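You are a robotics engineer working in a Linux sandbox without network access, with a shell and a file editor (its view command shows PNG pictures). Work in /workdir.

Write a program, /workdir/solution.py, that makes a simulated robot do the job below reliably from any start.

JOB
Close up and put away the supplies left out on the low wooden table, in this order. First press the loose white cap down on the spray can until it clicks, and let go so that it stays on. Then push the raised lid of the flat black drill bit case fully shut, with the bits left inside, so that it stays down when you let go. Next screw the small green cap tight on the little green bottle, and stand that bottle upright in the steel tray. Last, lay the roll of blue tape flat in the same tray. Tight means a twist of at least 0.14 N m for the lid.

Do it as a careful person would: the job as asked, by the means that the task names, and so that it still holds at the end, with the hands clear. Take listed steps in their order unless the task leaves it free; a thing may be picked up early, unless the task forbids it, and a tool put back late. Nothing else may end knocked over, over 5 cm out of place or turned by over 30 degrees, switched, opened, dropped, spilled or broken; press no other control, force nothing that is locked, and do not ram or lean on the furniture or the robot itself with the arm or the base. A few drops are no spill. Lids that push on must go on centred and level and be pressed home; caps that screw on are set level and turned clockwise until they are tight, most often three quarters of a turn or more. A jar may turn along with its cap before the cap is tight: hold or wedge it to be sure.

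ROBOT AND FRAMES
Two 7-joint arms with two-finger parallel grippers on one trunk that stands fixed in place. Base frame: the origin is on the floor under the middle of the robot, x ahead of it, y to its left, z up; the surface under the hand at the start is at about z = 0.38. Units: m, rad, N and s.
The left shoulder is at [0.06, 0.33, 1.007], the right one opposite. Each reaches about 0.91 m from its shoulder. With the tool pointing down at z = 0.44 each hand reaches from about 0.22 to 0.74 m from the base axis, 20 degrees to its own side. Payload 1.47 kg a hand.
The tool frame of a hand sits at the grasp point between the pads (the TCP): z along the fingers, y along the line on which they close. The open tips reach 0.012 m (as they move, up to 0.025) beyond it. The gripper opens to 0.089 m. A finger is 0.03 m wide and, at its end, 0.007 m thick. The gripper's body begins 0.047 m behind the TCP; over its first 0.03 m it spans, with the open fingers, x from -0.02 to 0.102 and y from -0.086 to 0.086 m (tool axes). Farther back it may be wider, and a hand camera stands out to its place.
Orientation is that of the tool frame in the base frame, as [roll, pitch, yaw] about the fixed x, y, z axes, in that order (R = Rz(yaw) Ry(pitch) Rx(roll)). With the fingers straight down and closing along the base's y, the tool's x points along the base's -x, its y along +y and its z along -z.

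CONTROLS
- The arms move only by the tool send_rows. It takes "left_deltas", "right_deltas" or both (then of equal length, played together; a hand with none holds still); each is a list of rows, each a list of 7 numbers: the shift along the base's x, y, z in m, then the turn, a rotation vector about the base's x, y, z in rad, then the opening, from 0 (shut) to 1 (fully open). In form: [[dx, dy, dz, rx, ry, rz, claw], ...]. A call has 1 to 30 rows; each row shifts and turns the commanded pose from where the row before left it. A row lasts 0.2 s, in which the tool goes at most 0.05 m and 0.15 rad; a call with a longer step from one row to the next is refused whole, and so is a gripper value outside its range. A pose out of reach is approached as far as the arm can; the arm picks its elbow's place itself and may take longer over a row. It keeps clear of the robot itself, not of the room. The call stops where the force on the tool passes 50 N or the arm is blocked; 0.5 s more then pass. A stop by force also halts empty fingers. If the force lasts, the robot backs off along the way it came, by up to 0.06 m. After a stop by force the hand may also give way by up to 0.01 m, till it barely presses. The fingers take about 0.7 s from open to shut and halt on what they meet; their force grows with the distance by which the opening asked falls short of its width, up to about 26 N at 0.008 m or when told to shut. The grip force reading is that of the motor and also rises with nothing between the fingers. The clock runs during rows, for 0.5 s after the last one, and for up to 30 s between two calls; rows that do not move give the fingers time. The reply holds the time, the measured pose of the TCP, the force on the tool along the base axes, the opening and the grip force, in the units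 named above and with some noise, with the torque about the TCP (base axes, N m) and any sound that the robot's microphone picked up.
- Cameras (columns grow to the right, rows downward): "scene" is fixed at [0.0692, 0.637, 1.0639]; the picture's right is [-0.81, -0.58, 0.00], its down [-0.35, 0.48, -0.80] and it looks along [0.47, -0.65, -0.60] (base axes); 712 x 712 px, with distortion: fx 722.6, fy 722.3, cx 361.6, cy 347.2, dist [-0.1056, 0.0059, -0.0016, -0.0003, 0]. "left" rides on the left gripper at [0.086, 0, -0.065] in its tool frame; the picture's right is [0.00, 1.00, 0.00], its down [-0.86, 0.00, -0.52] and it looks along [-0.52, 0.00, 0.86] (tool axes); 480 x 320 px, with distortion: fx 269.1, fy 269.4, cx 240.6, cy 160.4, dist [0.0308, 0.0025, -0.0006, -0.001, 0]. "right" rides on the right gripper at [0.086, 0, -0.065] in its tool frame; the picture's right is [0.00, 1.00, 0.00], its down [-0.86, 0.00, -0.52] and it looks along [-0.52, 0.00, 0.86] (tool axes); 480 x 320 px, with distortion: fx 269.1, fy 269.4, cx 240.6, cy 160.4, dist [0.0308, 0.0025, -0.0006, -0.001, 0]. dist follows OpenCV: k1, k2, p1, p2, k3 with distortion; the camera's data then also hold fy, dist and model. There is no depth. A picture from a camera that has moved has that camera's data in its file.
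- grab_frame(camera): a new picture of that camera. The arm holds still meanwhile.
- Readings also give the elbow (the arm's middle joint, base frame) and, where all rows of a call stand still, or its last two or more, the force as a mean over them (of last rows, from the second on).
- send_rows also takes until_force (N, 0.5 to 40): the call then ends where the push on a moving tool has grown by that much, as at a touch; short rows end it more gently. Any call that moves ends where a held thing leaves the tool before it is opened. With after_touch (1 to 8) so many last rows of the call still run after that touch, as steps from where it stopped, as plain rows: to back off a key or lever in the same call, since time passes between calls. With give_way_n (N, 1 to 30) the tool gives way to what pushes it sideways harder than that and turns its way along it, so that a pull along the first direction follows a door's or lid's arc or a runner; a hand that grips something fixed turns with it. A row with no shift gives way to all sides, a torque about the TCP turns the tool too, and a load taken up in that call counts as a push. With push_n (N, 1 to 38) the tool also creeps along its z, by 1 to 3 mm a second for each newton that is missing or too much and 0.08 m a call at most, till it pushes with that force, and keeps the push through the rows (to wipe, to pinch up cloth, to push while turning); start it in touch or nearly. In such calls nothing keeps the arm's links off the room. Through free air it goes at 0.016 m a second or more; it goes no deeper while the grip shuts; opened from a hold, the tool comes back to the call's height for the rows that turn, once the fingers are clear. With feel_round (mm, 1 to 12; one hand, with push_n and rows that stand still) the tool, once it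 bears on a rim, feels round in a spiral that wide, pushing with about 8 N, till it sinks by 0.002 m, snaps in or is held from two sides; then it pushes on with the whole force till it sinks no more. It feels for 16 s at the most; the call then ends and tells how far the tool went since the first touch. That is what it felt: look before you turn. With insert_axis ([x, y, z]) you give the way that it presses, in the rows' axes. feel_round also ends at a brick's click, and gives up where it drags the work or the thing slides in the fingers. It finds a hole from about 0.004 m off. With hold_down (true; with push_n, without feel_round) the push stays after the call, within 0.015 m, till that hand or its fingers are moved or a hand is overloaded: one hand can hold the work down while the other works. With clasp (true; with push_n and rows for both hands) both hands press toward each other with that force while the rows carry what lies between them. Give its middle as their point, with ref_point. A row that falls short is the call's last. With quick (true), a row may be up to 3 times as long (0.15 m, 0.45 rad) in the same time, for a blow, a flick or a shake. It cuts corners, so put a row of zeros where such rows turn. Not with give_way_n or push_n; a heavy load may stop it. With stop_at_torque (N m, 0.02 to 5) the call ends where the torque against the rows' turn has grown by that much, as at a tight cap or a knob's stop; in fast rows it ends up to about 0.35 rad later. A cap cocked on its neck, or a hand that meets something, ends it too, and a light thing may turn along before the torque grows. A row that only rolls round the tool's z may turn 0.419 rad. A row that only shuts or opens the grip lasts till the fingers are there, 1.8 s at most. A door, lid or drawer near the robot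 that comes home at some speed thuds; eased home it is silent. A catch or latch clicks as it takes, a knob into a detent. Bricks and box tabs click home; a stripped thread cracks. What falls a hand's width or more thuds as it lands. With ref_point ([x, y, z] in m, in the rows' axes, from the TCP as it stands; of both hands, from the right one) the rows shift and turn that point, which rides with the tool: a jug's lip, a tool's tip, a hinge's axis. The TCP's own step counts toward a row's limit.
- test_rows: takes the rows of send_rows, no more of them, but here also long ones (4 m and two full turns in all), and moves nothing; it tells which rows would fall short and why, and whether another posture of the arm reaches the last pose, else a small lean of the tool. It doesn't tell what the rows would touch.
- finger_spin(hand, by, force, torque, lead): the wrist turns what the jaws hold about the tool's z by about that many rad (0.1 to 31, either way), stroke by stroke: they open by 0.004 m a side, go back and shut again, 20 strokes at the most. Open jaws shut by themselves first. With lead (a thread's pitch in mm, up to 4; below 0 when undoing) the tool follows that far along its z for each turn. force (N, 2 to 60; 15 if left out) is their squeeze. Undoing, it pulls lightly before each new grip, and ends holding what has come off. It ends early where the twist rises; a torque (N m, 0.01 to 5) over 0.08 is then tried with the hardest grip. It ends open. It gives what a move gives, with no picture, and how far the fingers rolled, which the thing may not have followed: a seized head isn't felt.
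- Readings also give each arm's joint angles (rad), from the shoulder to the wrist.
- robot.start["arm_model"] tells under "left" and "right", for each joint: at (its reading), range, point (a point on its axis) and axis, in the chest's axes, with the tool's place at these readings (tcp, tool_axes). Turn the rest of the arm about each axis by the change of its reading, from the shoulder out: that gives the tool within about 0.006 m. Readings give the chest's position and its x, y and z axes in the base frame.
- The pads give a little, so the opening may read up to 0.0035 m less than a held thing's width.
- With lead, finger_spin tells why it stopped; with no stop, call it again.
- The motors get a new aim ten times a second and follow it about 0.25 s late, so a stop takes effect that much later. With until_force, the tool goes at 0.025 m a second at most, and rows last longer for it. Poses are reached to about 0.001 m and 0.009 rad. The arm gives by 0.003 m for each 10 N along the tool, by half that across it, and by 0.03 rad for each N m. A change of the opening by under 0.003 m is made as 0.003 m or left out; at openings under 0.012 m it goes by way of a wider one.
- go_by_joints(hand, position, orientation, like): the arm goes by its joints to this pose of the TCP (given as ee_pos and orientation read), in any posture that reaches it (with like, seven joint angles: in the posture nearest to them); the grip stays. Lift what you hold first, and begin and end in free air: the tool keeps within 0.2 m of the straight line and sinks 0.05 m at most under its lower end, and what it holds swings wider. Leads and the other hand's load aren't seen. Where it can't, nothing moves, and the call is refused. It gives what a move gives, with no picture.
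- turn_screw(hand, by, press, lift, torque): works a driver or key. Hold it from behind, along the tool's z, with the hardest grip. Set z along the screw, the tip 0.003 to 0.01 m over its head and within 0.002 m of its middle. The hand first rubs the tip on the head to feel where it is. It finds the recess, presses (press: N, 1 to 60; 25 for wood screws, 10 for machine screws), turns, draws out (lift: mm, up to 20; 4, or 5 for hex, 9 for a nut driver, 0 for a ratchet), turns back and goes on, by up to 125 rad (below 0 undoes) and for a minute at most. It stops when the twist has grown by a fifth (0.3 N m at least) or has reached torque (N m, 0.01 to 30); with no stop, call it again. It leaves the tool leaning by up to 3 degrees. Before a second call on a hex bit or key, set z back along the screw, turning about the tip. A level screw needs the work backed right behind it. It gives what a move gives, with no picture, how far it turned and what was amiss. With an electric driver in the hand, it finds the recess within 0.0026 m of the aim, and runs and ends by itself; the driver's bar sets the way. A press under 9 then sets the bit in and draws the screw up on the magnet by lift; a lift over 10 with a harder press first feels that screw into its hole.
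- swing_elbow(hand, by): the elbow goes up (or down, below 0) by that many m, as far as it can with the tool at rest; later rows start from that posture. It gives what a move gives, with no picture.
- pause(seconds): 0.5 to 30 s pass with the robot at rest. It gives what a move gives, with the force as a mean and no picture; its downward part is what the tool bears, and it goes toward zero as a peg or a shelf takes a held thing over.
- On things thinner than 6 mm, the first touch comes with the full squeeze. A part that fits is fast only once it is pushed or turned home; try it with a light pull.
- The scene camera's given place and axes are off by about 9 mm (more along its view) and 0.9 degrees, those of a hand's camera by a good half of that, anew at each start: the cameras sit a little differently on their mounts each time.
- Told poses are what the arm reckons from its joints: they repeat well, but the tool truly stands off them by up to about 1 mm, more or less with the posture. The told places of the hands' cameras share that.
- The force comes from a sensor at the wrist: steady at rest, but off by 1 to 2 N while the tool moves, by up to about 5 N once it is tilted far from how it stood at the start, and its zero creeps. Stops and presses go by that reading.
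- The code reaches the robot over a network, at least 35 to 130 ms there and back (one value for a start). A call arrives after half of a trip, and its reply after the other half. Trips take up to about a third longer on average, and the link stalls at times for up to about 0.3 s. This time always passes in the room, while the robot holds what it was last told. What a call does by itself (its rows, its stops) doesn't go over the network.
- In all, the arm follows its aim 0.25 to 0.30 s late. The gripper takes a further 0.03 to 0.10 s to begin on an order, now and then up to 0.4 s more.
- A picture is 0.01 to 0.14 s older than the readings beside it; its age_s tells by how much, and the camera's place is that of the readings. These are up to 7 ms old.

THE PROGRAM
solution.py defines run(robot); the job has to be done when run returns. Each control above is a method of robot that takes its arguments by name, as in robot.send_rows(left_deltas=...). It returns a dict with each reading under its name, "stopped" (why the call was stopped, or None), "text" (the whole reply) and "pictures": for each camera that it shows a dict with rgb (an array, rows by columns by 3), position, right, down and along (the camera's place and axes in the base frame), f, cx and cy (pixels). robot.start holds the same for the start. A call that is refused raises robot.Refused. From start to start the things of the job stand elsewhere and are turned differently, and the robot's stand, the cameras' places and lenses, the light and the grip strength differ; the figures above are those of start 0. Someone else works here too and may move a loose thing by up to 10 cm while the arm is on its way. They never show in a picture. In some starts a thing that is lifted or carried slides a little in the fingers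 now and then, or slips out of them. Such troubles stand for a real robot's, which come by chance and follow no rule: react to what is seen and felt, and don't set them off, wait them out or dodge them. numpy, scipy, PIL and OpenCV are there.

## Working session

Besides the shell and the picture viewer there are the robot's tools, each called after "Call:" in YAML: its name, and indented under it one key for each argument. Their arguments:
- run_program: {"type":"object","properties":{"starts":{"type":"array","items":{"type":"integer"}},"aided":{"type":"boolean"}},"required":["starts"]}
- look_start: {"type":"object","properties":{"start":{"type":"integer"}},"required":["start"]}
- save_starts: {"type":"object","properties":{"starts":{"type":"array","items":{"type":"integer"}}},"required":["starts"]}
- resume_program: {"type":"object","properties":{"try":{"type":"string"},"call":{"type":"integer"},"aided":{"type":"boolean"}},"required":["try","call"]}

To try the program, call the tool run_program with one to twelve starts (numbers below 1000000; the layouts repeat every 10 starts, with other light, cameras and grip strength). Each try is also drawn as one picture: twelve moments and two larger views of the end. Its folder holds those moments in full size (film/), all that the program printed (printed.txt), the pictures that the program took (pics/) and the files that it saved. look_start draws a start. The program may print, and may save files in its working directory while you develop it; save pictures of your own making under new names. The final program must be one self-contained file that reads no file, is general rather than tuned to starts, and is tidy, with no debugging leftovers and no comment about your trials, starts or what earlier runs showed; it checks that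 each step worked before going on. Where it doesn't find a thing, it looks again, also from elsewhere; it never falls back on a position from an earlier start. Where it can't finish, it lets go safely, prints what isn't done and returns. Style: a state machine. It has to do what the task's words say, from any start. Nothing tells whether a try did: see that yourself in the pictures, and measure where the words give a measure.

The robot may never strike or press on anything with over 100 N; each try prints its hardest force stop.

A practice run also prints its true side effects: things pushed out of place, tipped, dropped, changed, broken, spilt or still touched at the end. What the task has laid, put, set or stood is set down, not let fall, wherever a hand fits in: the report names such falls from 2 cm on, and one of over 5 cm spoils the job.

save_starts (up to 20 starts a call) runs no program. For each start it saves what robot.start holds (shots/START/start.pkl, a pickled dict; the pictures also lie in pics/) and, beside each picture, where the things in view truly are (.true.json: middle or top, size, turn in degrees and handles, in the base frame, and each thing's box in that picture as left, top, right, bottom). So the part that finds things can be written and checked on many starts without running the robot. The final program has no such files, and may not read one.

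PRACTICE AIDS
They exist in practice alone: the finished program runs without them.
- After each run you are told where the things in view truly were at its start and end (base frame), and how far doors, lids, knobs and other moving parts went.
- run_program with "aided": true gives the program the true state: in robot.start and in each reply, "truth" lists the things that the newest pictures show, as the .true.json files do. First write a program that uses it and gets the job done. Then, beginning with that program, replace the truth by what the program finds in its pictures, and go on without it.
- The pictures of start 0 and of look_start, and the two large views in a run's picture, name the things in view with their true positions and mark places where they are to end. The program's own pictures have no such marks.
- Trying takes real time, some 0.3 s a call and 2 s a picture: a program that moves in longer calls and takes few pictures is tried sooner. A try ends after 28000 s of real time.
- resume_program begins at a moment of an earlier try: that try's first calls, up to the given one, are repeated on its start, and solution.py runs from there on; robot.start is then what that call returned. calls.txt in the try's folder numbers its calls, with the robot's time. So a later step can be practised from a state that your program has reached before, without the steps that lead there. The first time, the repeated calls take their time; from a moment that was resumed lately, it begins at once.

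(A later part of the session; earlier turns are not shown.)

```bash
cd /workdir/dev; ls; cat build.sh; wc -l parts/*; cat parts/a_head.py parts/b_camera.py
```

```text
__pycache__
build.sh
ds.py
emu.py
geo.py
hold_map.py
kin.py
lay.py
lib.py
log.sh
mk.sh
mock.py
mont.py
parts
showhold.py
sum.sh
t1.py
t10.py
t11.py
t12.py
t2.py
t3.py
t4.py
t5.py
t6.py
t7.py
t8.py
t9.py
v0.py
v1.py
v2.py
v3.py
v4.py
v5.py
v6.py
vs.py
cd /workdir/dev/parts
V="b_camera.py b_shapes.py b_vision.py"
if [ "$1" = truth ]; then cat a_head.py b_truth.py c_motion.py d_job.py z_dev.py > /workdir/solution.py
elif [ "$1" = final ]; then cat a_head.py $V c_motion.py d_job.py | grep -v '#DEV' > /workdir/solution.py
else cat a_head.py $V c_motion.py d_job.py z_dev.py > /workdir/solution.py; fi
python3 -m py_compile /workdir/solution.py
[ "$1" = final ] || sed -i 's/^def run(robot):/def run(robot):\n    import sys; sys.stdout=open("log.txt","w",buffering=1)/' /workdir/solution.py
[ "$2" = survey ] && sed -i 's/^ONLY_SURVEY = False/ONLY_SURVEY = True/' /workdir/solution.py
true
   91 parts/a_head.py
  144 parts/b_camera.py
  169 parts/b_shapes.py
   52 parts/b_truth.py
  132 parts/b_vision.py
  434 parts/c_motion.py
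  655 parts/d_job.py
   27 parts/z_dev.py
 1704 total
"""Closes up the supplies on the low table and puts them away, as a state machine.

A hand's pose is [x, y, z, yaw, tilt]: yaw is the heading that points away from the hand's
camera, and tilt swings the fingers from straight down toward that heading. The fingers
always close along a level line, so a thing that is held stays upright at any yaw.
"""
import collections
import enum
import itertools
from dataclasses import dataclass, field, replace

import cv2
import numpy as np
from scipy.spatial.transform import Rotation

TABLE, TABLE_DEPTH, WALL_GAP = 0.38, 0.43, 0.01
UP = np.array([0.0, 0.0, 1.0])
FULL = 0.0888
SHOULDER = {'left': np.array([0.06, 0.33, 1.007]), 'right': np.array([0.06, -0.33, 1.007])}
OUTWARD = {'left': 1.0, 'right': -1.0}

CAN, WHITE_CAP, CASE = 'spray can', 'white cap', 'drill bit case'
BOTTLE, GREEN_CAP, TAPE, TRAY = 'bottle', 'green cap', 'tape', 'tray'
RADIUS = {CAN: 0.033, WHITE_CAP: 0.033, BOTTLE: 0.022, GREEN_CAP: 0.014, TAPE: 0.031}
HEIGHT = {CAN: 0.179, WHITE_CAP: 0.051, BOTTLE: 0.128, GREEN_CAP: 0.016, TAPE: 0.019}
CAP_SEAT = {CAN: 0.147, BOTTLE: 0.118}
NECK = 0.011
# The height on a thing's axis at which the pads take it, and how far past the TCP that point lies.
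GRASP = {WHITE_CAP: (0.038, 0.0), BOTTLE: (0.119, 0.012), GREEN_CAP: (0.0105, 0.018), TAPE: (0.011, 0.014)}
CASE_SIZE = (0.028, 0.06, 0.02)
TRAY_FLOOR, TRAY_RIM = (0.071, 0.046, 0.004), (0.08, 0.055, 0.025)


class Setback(Exception):
    """A step did not work out; the job goes on from a fresh look."""


@dataclass
class Thing:
    """Where a thing is: the middle of its foot, its turn, and the way its own top points."""
    name: str
    at: np.ndarray
    yaw: float = 0.0
    axis: np.ndarray = field(default_factory=UP.copy)
    lid: float = 0.0
    closed: bool = False


def unit(v):
    return v / (np.linalg.norm(v, axis=-1, keepdims=True) + 1e-12)


def wrap(angle):
    return (angle + np.pi) % (2 * np.pi) - np.pi


def heading(yaw):
    return np.stack([np.cos(yaw), np.sin(yaw), np.zeros_like(yaw)], -1)


def turned(yaw):
    return Rotation.from_euler('z', yaw).as_matrix()


def apart(a, b):
    return np.linalg.norm(np.asarray(a)[..., :2] - np.asarray(b)[..., :2], axis=-1)


def grid(*values):
    return np.array(list(itertools.product(*values)), float)


def pose_of(point, yaw, tilt):
    yaw, tilt, _ = np.broadcast_arrays(yaw, tilt, np.asarray(point)[..., 0])
    return np.concatenate([np.broadcast_to(point, yaw.shape + (3,)), yaw[..., None], tilt[..., None]], -1)


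def moved(pose, shift=(0, 0, 0), up=0.0, yaw=0.0, tilt=0.0):
    return pose + pose_of(np.asarray(shift) + up * UP, yaw, tilt)


def tool_axes(pose):
    ahead, tilt = heading(pose[..., 3]), pose[..., 4, None]
    x = -np.cos(tilt) * ahead - np.sin(tilt) * UP
    z = np.sin(tilt) * ahead - np.cos(tilt) * UP
    return np.stack([x, np.cross(z, x), z], -1)


def tip_length(width):
    """How far the fingertips reach past the TCP at this opening."""
    return np.sqrt(0.055 ** 2 - (width / 2 - 0.0089) ** 2) - 0.030


# ---------------------------------------------------------------- cameras

EDGE, FINE, COARSE = 0.03, 0.7, 2.0
TINTS = np.float32([[1 / 3, 1 / 3, 1 / 3], [-0.5, 1, -0.5], [-1, 0, 1]])


class View:
    """A hand camera's picture. `mount` says how far that camera truly sits from its told place.

    `tints` holds brightness, greenness and blueness, `edges` the doubled direction of each edge,
    and `clear` the pixels that the fingers leave free.
    """

    def __init__(self, picture, mount, fingers, load=None):
        self.lens = np.array([[picture['f'], 0, picture['cx']], [0, picture['fy'], picture['cy']], [0, 0, 1]])
        self.told = np.array(picture['position']), np.array([picture[k] for k in ('right', 'down', 'along')]).T
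        self.mount, self.sway, self.load = mount, np.zeros(6), load
        rgb, inside = (cv2.undistort(image.astype(np.float32), self.lens, np.array(picture['dist']))
                       for image in (picture['rgb'], np.ones(picture['rgb'].shape[:2])))
        self.rgb = rgb  #DEV
        self.tints = np.log(cv2.GaussianBlur(rgb, (0, 0), 0.7) + 12) @ TINTS.T
        self.clear = cv2.erode(np.float32(inside > 0.99), np.ones((5, 5)), borderValue=0)
        for corners in fingers:
            self.hide(self.clear, corners, 0.0)
        gx, gy = (cv2.Sobel(self.tints, -1, *order, scale=1 / 8) for order in ((1, 0), (0, 1)))
        edges = np.stack([gx * gx - gy * gy, 2 * gx * gy], -1).sum(2) / ((gx * gx + gy * gy).sum(2)[..., None] + EDGE ** 2)
        self.edges = {blur: cv2.GaussianBlur(edges, (0, 0), blur) for blur in (FINE, COARSE)}

    @property
    def eye(self):
        return self.told[0] + self.told[1] @ (self.mount + self.sway)[:3]

    @property
    def axes(self):
        return self.told[1] @ Rotation.from_rotvec((self.mount + self.sway)[3:]).as_matrix()

    def project(self, points):
        scaled = (points - self.eye.astype(points.dtype)) @ (self.axes @ self.lens.T).astype(points.dtype)
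        return np.float32(scaled[..., :2] / np.maximum(scaled[..., 2:], 0.01))

    def hide(self, mask, corners, value):
        """Marks what a convex body with these corners covers."""
        hull = cv2.convexHull(np.int32(np.clip(self.project(corners), -5000, 5000)))
        cv2.fillConvexPoly(mask, hull, value)
        cv2.polylines(mask, [hull], True, value, 4)

    def shift_on_table(self, points):
        """How the points seen on the table move (x, y) with each of the six errors of the camera's place."""
        rays = points - self.eye
        moves = np.concatenate([np.broadcast_to(self.axes.T, (len(rays), 3, 3)), np.cross(self.axes.T, rays[:, None])], 1)
        return np.swapaxes(moves - moves[..., 2:] * (rays / rays[:, 2:])[:, None], 1, 2)[:, :2]


def sample(image, pixels):
    """The picture's values at pixels (an array of any shape); zero outside it."""
    flat = pixels.reshape(-1, 2)
    rows = np.pad(flat, ((0, 1024 - len(flat) % 1024), (0, 0))).reshape(-1, 1024, 2)
    values = cv2.remap(image, rows, None, cv2.INTER_LINEAR)
    return values.reshape(-1, *image.shape[2:])[:len(flat)].reshape(pixels.shape[:-1] + image.shape[2:])


def table_map(step):
    """Points on the plane of the table top, all over the arms' reach."""
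    x, y = np.meshgrid(np.arange(0.1, 0.9, step), np.arange(-0.7, 0.7, step))
    return np.stack([x, y, np.full_like(x, TABLE)], -1).astype(np.float32)


def wall_line(views):
    """The heading and the distance of the wall: it looks bluer than the table that stands against it."""
    offsets, best = np.arange(0.35, 0.95, 0.003), (0.0, None)
    for yaw in np.arange(-1.4, 1.4, 0.01):
        points = np.float32(grid(offsets, np.linspace(-0.6, 0.6, 61), [TABLE]) @ turned(yaw).T).reshape(len(offsets), -1, 3)
        fit = 0.0
        for view in views:
            pixels = view.project(points)
            blue, clear = sample(view.tints, pixels)[..., 2], sample(view.clear, pixels)
            step = 2 * (blue[5:-3] - blue[3:-5]) + blue[8:] - blue[:-8]
            fit = fit + np.sum(np.tanh(step / 0.4) * clear[8:] * clear[:-8], 1)
        best = max(best, (fit.max(), (yaw, offsets[fit.argmax() + 4] + WALL_GAP)), key=lambda item: item[0])
    print('    wall', best)  #DEV
    return best[1] if best[0] > 8 * len(views) else None


def grain_matches(views, wall, reach):
    """Patches of the table top that two views both show: (views, place, shift, how sharply it is told)."""
    step, half = 0.00125, 14
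    points, maps = table_map(step), []
    for view in views:
        pixels = view.project(points)
        grey = sample(view.tints, pixels)[..., 0]
        detail = cv2.GaussianBlur(grey, (0, 0), 1.0) - cv2.GaussianBlur(grey, (0, 0), 3.5)
        detail /= np.sqrt(cv2.GaussianBlur(detail ** 2, (0, 0), 4.0) + 0.01 ** 2)
        usable = (sample(view.clear, pixels) > 0.9) & (apart(points, view.eye) < 1.3 * (view.eye[2] - TABLE))
        usable &= np.abs(points @ heading(wall[0]) - wall[1] + TABLE_DEPTH / 2) < TABLE_DEPTH / 2 + 0.01
        maps.append((detail, cv2.erode(np.uint8(usable), np.ones((2 * half + 7,) * 2), borderValue=0)))
    matches, wide = [], half + reach
    for (a, (first, in_first)), (b, (second, in_second)) in itertools.combinations(enumerate(maps), 2):
        for i, j in wide + 20 * np.argwhere((in_first & in_second)[wide:-wide:20, wide:-wide:20]):
            fit = cv2.matchTemplate(second[i - wide:i + wide, j - wide:j + wide],
                                    first[i - half:i + half, j - half:j + half], cv2.TM_CCOEFF_NORMED)
            row, column = np.unravel_index(fit[1:-1, 1:-1].argmax(), (2 * reach - 1,) * 2)
            top = fit[row:row + 3, column:column + 3]
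            cross = (top[0, 2] + top[2, 0] - top[0, 0] - top[2, 2]) / 4
            bend = [[-np.diff(top[1], 2)[0], cross], [cross, -np.diff(top[:, 1], 2)[0]]]
            if top[1, 1] > 0.6 and top.argmax() == 4 and np.linalg.det(bend) > 0:
                fine = np.linalg.solve(bend, [top[1, 2] - top[1, 0], top[2, 1] - top[0, 1]]) / 2
                shift = step * (np.array([column, row]) + 1 - reach + np.clip(fine, -1, 1))
                matches.append((a, b, points[i, j], shift, np.linalg.cholesky(bend).T / (step * np.sqrt(1.05 - top[1, 1]))))
    return [np.array(column) for column in zip(*matches)]


def calibrate(views, wall):
    """Corrects the cameras' mounts so that the grain of the table top falls together in all views."""
    count = len(views)
    shared = np.kron([[a.mount is b.mount for b in views] for a in views], np.diag([0.003 ** 2] * 3 + [0.006 ** 2] * 3))
    spread = shared + np.kron(np.eye(count), np.diag([0.0004 ** 2] * 3 + [0.0006 ** 2] * 3))
    for reach, scales in ((16, (12, 8, 5, 3, 2, 1, 1)), (5, (2, 1, 0.5, 0.5)), (3, (0.5, 0.5))):
        matches = grain_matches(views, wall, reach)
        if not matches:
            return
        first, second, places, shifts, sharpness = matches
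        slopes = np.zeros((len(places), 2, count, 6))
        for k, view in enumerate(views):
            slopes[:, :, k] = (1.0 * (first == k) - (second == k))[:, None, None] * view.shift_on_table(places)
        slopes = sharpness @ slopes.reshape(len(places), 2, -1)
        errors = np.concatenate([view.mount + view.sway for view in views])
        wanted = (sharpness @ shifts[..., None])[..., 0] + slopes @ errors
        for scale in scales:
            weights = 1 / (1 + np.sum((wanted - slopes @ errors) ** 2, 1) / scale ** 2) ** 2
            weighed = (slopes * weights[:, None, None]).reshape(-1, 6 * count).T / scale ** 2
            errors = np.linalg.solve(weighed @ slopes.reshape(-1, 6 * count) + np.linalg.inv(spread), weighed @ wanted.ravel())
        print('    calibrate', len(places), 'good %.0f' % weights.sum(), 'median %.2f' % np.median(np.linalg.norm(wanted - slopes @ errors, axis=1)))  #DEV
        for view, mount, error in zip(views, (shared @ np.linalg.solve(spread, errors)).reshape(-1, 6), errors.reshape(-1, 6)):
            view.mount[:], view.sway = mount, error - mount


def finger_corners(position, axes, width):
    """The corners of two boxes round each finger, in the base frame."""
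    tip, pad = tip_length(width), width / 2
    boxes = [grid([-0.017, 0.017], [pad - 0.002, pad + 0.011], [tip + 0.002, tip - 0.06]),
             grid([-0.02, 0.02], [pad - 0.002, pad + 0.03], [tip - 0.032, tip - 0.07])]
    return [position + (box * [1, side, 1]) @ axes.T for box in boxes for side in (-1, 1)]
```

```bash
cd /workdir/dev; cat parts/b_shapes.py parts/b_vision.py
```

```text
# ---------------------------------------------------------------- shapes

# A paint says how a surface differs from wood in brightness, greenness and blueness.
PLAIN, DARK, LIGHT, GREEN, BLUE = np.float32([[0, 0, 0], [-1, 0, 0], [0.5, 0, 0], [0, 1, 0], [0, 0, 1]])
RING = heading(np.arange(32) * np.pi / 16)
CEILING = 2.0


def lathe(paint, *rings):
    return np.concatenate([radius * RING + height * UP for radius, height in rings]), paint


def slab(paint, x, y, corner, *heights):
    rim = corner * RING + np.sign(RING + 0.01 * np.roll(RING, -8, 0)) * [x - corner, y - corner, 0]
    return np.concatenate([rim + height * UP for height in heights]), paint


def white_cap_shape(_, foot=0.0):
    return [lathe(PLAIN, (0.0328, foot), (0.0317, foot + 0.0495)), lathe(PLAIN, (0.0312, foot + 0.0495))]


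def green_cap_shape(_, foot=0.0):
    return [lathe(GREEN, (0.0136, foot), (0.0136, foot + 0.0155)), lathe(GREEN, (0.0136, foot + 0.0155))]


def tape_shape(_):
    return [lathe(BLUE, (0.031, 0.0), (0.031, 0.019)), lathe(BLUE, (0.031, 0.019)), lathe(BLUE, (0.0183, 0.019))]


def can_shape(can):
    body = [lathe(PLAIN, (0.032, 0.0), (0.032, 0.133)), lathe(BLUE, (0.032, 0.133), (0.032, 0.147))]
    dome = [lathe(PLAIN, (0.032, 0.147), (0.0125, 0.166)), lathe(PLAIN, (0.013, 0.167)),
            lathe(PLAIN, (0.008, 0.167), (0.008, 0.177))]
    return body + (white_cap_shape(can, 0.147) if can.closed else dome)


def bottle_shape(bottle):
    body = [lathe(GREEN, (0.021, 0.0), (0.021, 0.0285)), lathe(DARK / 2, (0.021, 0.0285), (0.021, 0.0755)),
            lathe(GREEN, (0.021, 0.0755), (0.021, 0.086), (0.012, 0.11)), lathe(GREEN, (0.0135, 0.1115))]
    neck = [lathe(GREEN, (0.0105, 0.1115), (0.0105, 0.128)), lathe(GREEN + DARK, (0.0095, 0.128))]
    return body + (green_cap_shape(bottle, 0.1155) if bottle.closed else neck)


def case_shape(case):
    x, y, z = CASE_SIZE
    hinge = np.array([x, 0, z])
    lid, _ = slab(DARK, x - 0.001, y - 0.001, 0.002, z, z + 0.005)
    lid = hinge + Rotation.from_euler('y', case.lid).apply(lid - hinge)
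    return [slab(DARK, x - 0.001, y - 0.001, 0.002, 0.0, z), (lid, DARK)]


def tray_shape(_):
    return [slab(LIGHT, 0.0805, 0.0555, 0.0215, 0.0235), slab(DARK / 2, 0.0775, 0.0525, 0.0185, 0.0235)]


SHAPES = {CAN: can_shape, BOTTLE: bottle_shape, CASE: case_shape, TRAY: tray_shape, TAPE: tape_shape,
          GREEN_CAP: green_cap_shape, WHITE_CAP: white_cap_shape}


def parts_of(thing):
    """The thing as convex parts (corners, paint) in the base frame, from the bottom up."""
    turn = Rotation.align_vectors(thing.axis, UP)[0].as_matrix() @ turned(thing.yaw)
    return [(thing.at + corners @ turn.T, paint) for corners, paint in SHAPES[thing.name](thing)]


def outline(view, parts, count):
    """About so many points on the edges that these parts show in a view: places, normals and steps in paint."""
    hulls = []
    for corners, _ in parts:
        pixels = view.project(corners)
        order = cv2.convexHull(pixels, returnPoints=False)[:, 0]
        order = np.append(order, order[0])
        sides = np.diff(pixels[order], axis=0)
        way = np.append(0.0, np.cumsum(np.linalg.norm(sides, axis=1)))
        hulls.append((corners[order], pixels[order[:-1]], unit(sides[:, ::-1] * [1, -1]), way))
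    spacing, rows = 0.6 * sum(way[-1] for *_, way in hulls) / count + 1e-3, []
    for k, (corners, _, normals, way) in enumerate(hulls):
        at = np.arange(spacing / 2, way[-1], spacing)
        rows.append(np.column_stack([*(np.interp(at, way, column) for column in corners.T),
                                     normals[np.searchsorted(way, at) - 1], np.full(len(at), k)]))
    rows = np.concatenate(rows)
    points, normals, own = rows[:, :3], rows[:, 3:5], rows[:, 5].astype(int)
    pixels, beyond = view.project(points), np.zeros((len(rows), 3))
    shown = np.ones(len(rows), bool)
    for k, (_, corners, sides, _) in enumerate(hulls):
        on, past = ((p @ sides.T - np.sum(corners * sides, 1)).max(1) for p in (pixels, pixels + 2 * normals))
        shown &= (own >= k) | (on > 0.5)
        beyond[(own != k) & (past < 0)] = parts[k][1]
    steps = np.array([paint for _, paint in parts])[own] - beyond
    return np.float32(points[shown]), np.float32(normals[shown]), np.float32(steps[shown])


class Matcher:
    """Fits the shape of one thing to the edges in some views, leaving out what other things hide."""

    def __init__(self, views, others, held=None):
        self.views, self.depths = views, []
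        parts = sorted((corners for other in others for corners, _ in parts_of(other)), key=lambda c: c[:, 2].max())
        for view in views:
            depth = np.full_like(view.clear, CEILING)
            for corners in parts:
                view.hide(depth, corners, CEILING - corners[:, 2].max() - 0.01)
            for corners, _ in parts_of(view.load) if view.load and not held else ():
                view.hide(depth, corners, 0.0)
            self.depths.append(depth * view.clear)

    def scores(self, thing, shifts, blur, count):
        """How well the thing fits (at most 1) when shifted by each of these."""
        parts, shifts = parts_of(thing), np.float32(shifts)[:, None]
        fit, most = np.zeros(len(shifts)), np.full(len(shifts), 0.2 * count * np.sqrt(len(self.views)))
        for view, depth in zip(self.views, self.depths):
            points, normals, steps = outline(view, parts, count)
            pixels = view.project(points + shifts)
            shown = sample(depth, pixels) + points[:, 2] > CEILING
            if shown.any():
                x, y = normals.T
                edges = sample(view.edges[blur], pixels)
                fits = edges[..., 0] * (x * x - y * y) + edges[..., 1] * 2 * x * y
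                painted, weights = steps.any(1), np.linalg.norm(steps, axis=1)
                inner, outer = (sample(view.tints, pixels[:, painted] + side * (1 + blur) * normals[painted]) for side in (-1, 1))
                fits[:, painted] += weights[painted] * np.tanh(np.einsum('spc,pc->sp', inner - outer, unit(steps[painted])) / 0.4)
                fit += np.sum(fits * shown, 1)
                most += shown @ (1 + weights)
        return fit / most

    def guesses(self, variants, places, step, count):
        """The best few of these variants of a thing, each at its own one of these places."""
        rows, tiles = [], np.floor(places[:, :2] / (24 * step)) @ [1, 1000]
        for variant, tile in itertools.product(range(len(variants)), np.unique(tiles)):
            near = places[tiles == tile]
            scores = self.scores(replace(variants[variant], at=near.mean(0)), near - near.mean(0), COARSE, 40)
            rows.append(np.column_stack([scores, near, np.full(len(near), variant)]))
        rows, found = np.concatenate(rows), []
        while len(rows) and len(found) < count:
            best = rows[rows[:, 0].argmax()]
            found.append(replace(variants[int(best[4])], at=best[1:4]))
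            rows = rows[(apart(rows[:, 1:], best[1:]) > 1.5 * step) | (np.abs(rows[:, 4] - best[4]) > 1)]
        return found

    def refined(self, thing, freedom, blurs=(3.0, 2.0, 1.5, 1.0, 0.8, 0.8)):
        """Draws the thing onto the nearest edges. Each row of `freedom` is a likely shift and turn of it."""
        done, offsets = np.zeros(len(freedom)), np.arange(-9, 9.1, 0.5, dtype=np.float32)
        for blur in blurs:
            parts, square, pull = parts_of(thing), np.eye(len(freedom)), -done
            for view, depth in zip(self.views, self.depths):
                points, normals, steps = outline(view, parts, 160)
                pixels = view.project(points)
                line = pixels[:, None] + offsets[:, None] * normals[:, None]
                tints = sample(view.tints, line)
                fall = tints[:, :-2] - tints[:, 2:]
                size = np.linalg.norm(fall, axis=-1)
                peaks = (size >= np.roll(size, 1, 1)) & (size > np.roll(size, -1, 1))
                peaks &= sample(depth, line[:, 1:-1]) + points[:, 2:] > CEILING
                agrees = np.einsum('ptc,pc->pt', unit(fall), steps)
                likely = peaks * size ** 2 / (size ** 2 + 4 * EDGE ** 2) * np.exp(agrees - offsets[1:-1] ** 2 / (2 * blur ** 2))
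                likely /= likely.sum(1, keepdims=True) + 0.1
                moves = 0.01 * (freedom[:, None, :3] + np.cross(freedom[:, None, 3:], points - thing.at))
                slopes = np.sum((view.project(points + moves) - view.project(np.float64(points))) * normals, -1) / 0.01
                square = square + 0.2 * (slopes * likely.sum(1)) @ slopes.T
                pull = pull + 0.2 * slopes @ (likely @ offsets[1:-1])
            change = 1.3 * np.linalg.solve(square, pull)
            done, (shift, turn) = done + change, np.split(change @ freedom, 2)
            thing = replace(thing, at=thing.at + shift, yaw=thing.yaw + turn[2], axis=Rotation.from_rotvec(turn).apply(thing.axis))
        return thing

    def score(self, thing):
        return self.scores(thing, np.zeros((1, 3)), FINE, 160)[0]


# ---------------------------------------------------------------- sight

LEAST_SCORE = {TRAY: 0.36, CAN: 0.36, BOTTLE: 0.38, CASE: 0.5, TAPE: 0.5, GREEN_CAP: 0.45, WHITE_CAP: 0.4}
LID_ANGLES = (0.0, 0.25, 0.6, 1.0, 1.4, 1.75, 2.05)
SLIDING = np.diag([0.01, 0.01, 0, 0, 0, 0.1])[[0, 1, 5]]


def states_of(thing):
    """The thing open and closed, as far as it can be either."""
    if thing.name == CASE:
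        return [replace(thing, lid=lid, closed=lid == 0) for lid in LID_ANGLES]
    return [replace(thing, closed=closed) for closed in ((False, True) if thing.name in CAP_SEAT else (False,))]


class Sight:
    """Takes pictures with the hands' cameras and keeps what the room knows up to date."""

    def __init__(self, robot, room):
        self.robot, self.room, self.things = robot, room, room.things
        self.mounts = {side: np.zeros(6) for side in SHOULDER}
        self.latest = None

    def look(self, arm):
        reply = self.robot.grab_frame(camera=arm.side)
        self.latest = View(reply['pictures'][arm.side], self.mounts[arm.side],
                           finger_corners(arm.pose[:3], arm.axes, arm.read('opening')), arm.load and arm.load.held(arm))
        record(self, arm, reply)  #DEV
        return self.latest

    def find_wall(self, views):
        self.room.wall = self.room.wall or wall_line(views)
        if not self.room.wall:
            raise Setback('the back edge of the table is not to be seen')

    def places(self, middle, reach, step):
        """Points round a middle at which a thing could stand, on the table or in the tray."""
        offsets = np.arange(-(reach // step), reach // step + 1) * step
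        places = grid(middle[0] + offsets, middle[1] + offsets, [TABLE])
        depth = self.room.wall[1] - places @ heading(self.room.wall[0])
        places = places[(apart(places, middle) < reach) & (depth > 0) & (depth < TABLE_DEPTH + 0.02) & (places[:, 0] > 0.18)]
        return places

    def locate(self, name, views, middle, reach, was=None):
        """The best fit of a thing within reach of a place, and its score. With `was`, it is turned much like that."""
        matcher = Matcher(views, [thing for thing in self.things.values() if thing.name not in (name, TRAY)])
        step = (0.017 if name in (CASE, TRAY) else 0.014) * (min(view.eye[2] for view in views) - TABLE - HEIGHT.get(name, 0) / 2)
        yaws = {TRAY: np.arange(20) * np.pi / 20, CASE: np.arange(24) * np.pi / 12}.get(name, [0.0])
        if was and len(yaws) > 1:
            yaws = was.yaw + np.array([-0.1, 0.0, 0.1])
        variants = [replace(state, yaw=yaw) for state in states_of(Thing(name, np.zeros(3)))[::5 if name == CASE else 1] for yaw in yaws]
        places = self.places(middle, reach, step)
        if name != TRAY and TRAY in self.things:
            places[:, 2] += TRAY_FLOOR[2] * self.room.over_tray(places)
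        guesses = matcher.guesses(variants, places, step, 3 if was else 6) if len(places) else []
        freedom = SLIDING[:3 if len(yaws) > 1 else 2]
        best = max((matcher.refined(guess, freedom) for guess in guesses + [was] * bool(was)), key=matcher.score, default=None)
        if not best:
            return None, 0.0
        fits = [matcher.refined(state, freedom) for state in states_of(best)]
        best = max(fits, key=matcher.score)
        report(self, views, best, [matcher.score(fit) for fit in fits], reach)  #DEV
        return best, matcher.score(best)

    def note(self, thing, score):
        if score < LEAST_SCORE[thing.name] if thing else True:
            return False
        if thing.name == TRAY and TRAY in self.things:
            thing.yaw = self.things[TRAY].yaw + wrap(2 * (thing.yaw - self.things[TRAY].yaw)) / 2
        self.things[thing.name] = thing
        return True

    def find(self, name, views, anywhere=False):
        """Looks for a thing where it was and then all round there. Returns whether it was found."""
        was = self.things[name]
        thing, score = self.locate(name, views, was.at, 0.012, was)
        if anywhere or score < LEAST_SCORE[name] + 0.08:
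            elsewhere, other_score = self.locate(name, views, was.at, 0.14)
            if other_score > score + 0.05:
                thing, score = elsewhere, other_score - 0.05
        return self.note(thing, score)

    def survey(self, views):
        """Finds everything on the table anew."""
        first = not self.room.footprints
        if first:
            calibrate(views, self.room.wall)
            self.room.wall = wall_line(views) or self.room.wall
        for name in set(self.things) - {TRAY}:
            del self.things[name]
        missing = [name for name in LEAST_SCORE if not self.note(*self.locate(name, views, (0.45, 0.0), 0.65))]
        for body, cap in ((CAN, WHITE_CAP), (BOTTLE, GREEN_CAP)):
            if body in self.things and cap in self.things:
                self.things[body].closed = False
            elif body in self.things and self.things[body].closed:
                missing.remove(cap)
        if missing:
            raise Setback(f'the {missing[0]} is not to be seen')
        if first:
            self.room.footprints = [thing.at for thing in self.things.values()]
            self.room.bolts = self.bolts(views)

    def bolts(self, views):
        """Places along the tray's long walls, in its own frame, where small parts break up their straight edges."""
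        tray, along = self.things[TRAY], np.arange(-0.058, 0.0581, 0.002)
        local = np.array([[grid(along, [side * y], [0.012]) for y in (0.042, 0.024)] for side in (-1, 1)])
        rough, seen = 0.0, 1e-6
        for view in views:
            pixels = view.project(tray.at + local @ turned(tray.yaw).T)
            grey, clear = sample(view.tints, pixels)[..., 0], sample(view.clear, pixels).min(-1, keepdims=True)
            rough, seen = rough + clear * np.tanh(np.abs(np.gradient(grey, axis=-1)) / 0.1), seen + clear
        excess = cv2.blur(-np.diff(rough / seen, axis=1)[:, 0], (7, 1))
        print('    bolts', excess.max(1))  #DEV
        return list(local[:, 0, ::5][excess[:, ::5] > max(0.6 * excess.max(), 0.15)] * [1, 1, 0])

    def inspect_load(self, arm, view):
        """Measures how the load lies in the hand."""
        position, axes, held = arm.pose[:3], arm.axes, view.load
        ahead, across = heading(arm.pose[3]), axes[:, 1]
        matcher = Matcher([view], [], arm.load.name)
        shifts = np.pad([0.002 * ahead, 0.002 * across, 0.0002 * UP], ((0, 0), (0, 3)))
        firm = matcher.refined(held, shifts)
        freedom = np.vstack([shifts * [[4], [1], [40]], np.append(np.zeros(3), 0.15 * across)])
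        starts = [replace(held, at=held.at + shift) for shift in np.array([ahead, UP]).T.dot(grid(*[np.arange(-0.016, 0.017, 0.002)] * 2).T).T]
        scores = matcher.scores(held, [start.at - held.at for start in starts], COARSE, 80)
        loose = max((matcher.refined(starts[i], freedom) for i in np.argsort(-scores)[:4]), key=matcher.score)
        best = loose if matcher.score(loose) > matcher.score(firm) + 0.08 else firm
        report_load(self, arm, view, held, firm, loose, matcher)  #DEV
        if matcher.score(best) > 0.3:
            arm.load.foot = (best.at - position) @ axes
            arm.load.level = arm.pose[4] + np.arcsin(best.axis @ ahead)
```

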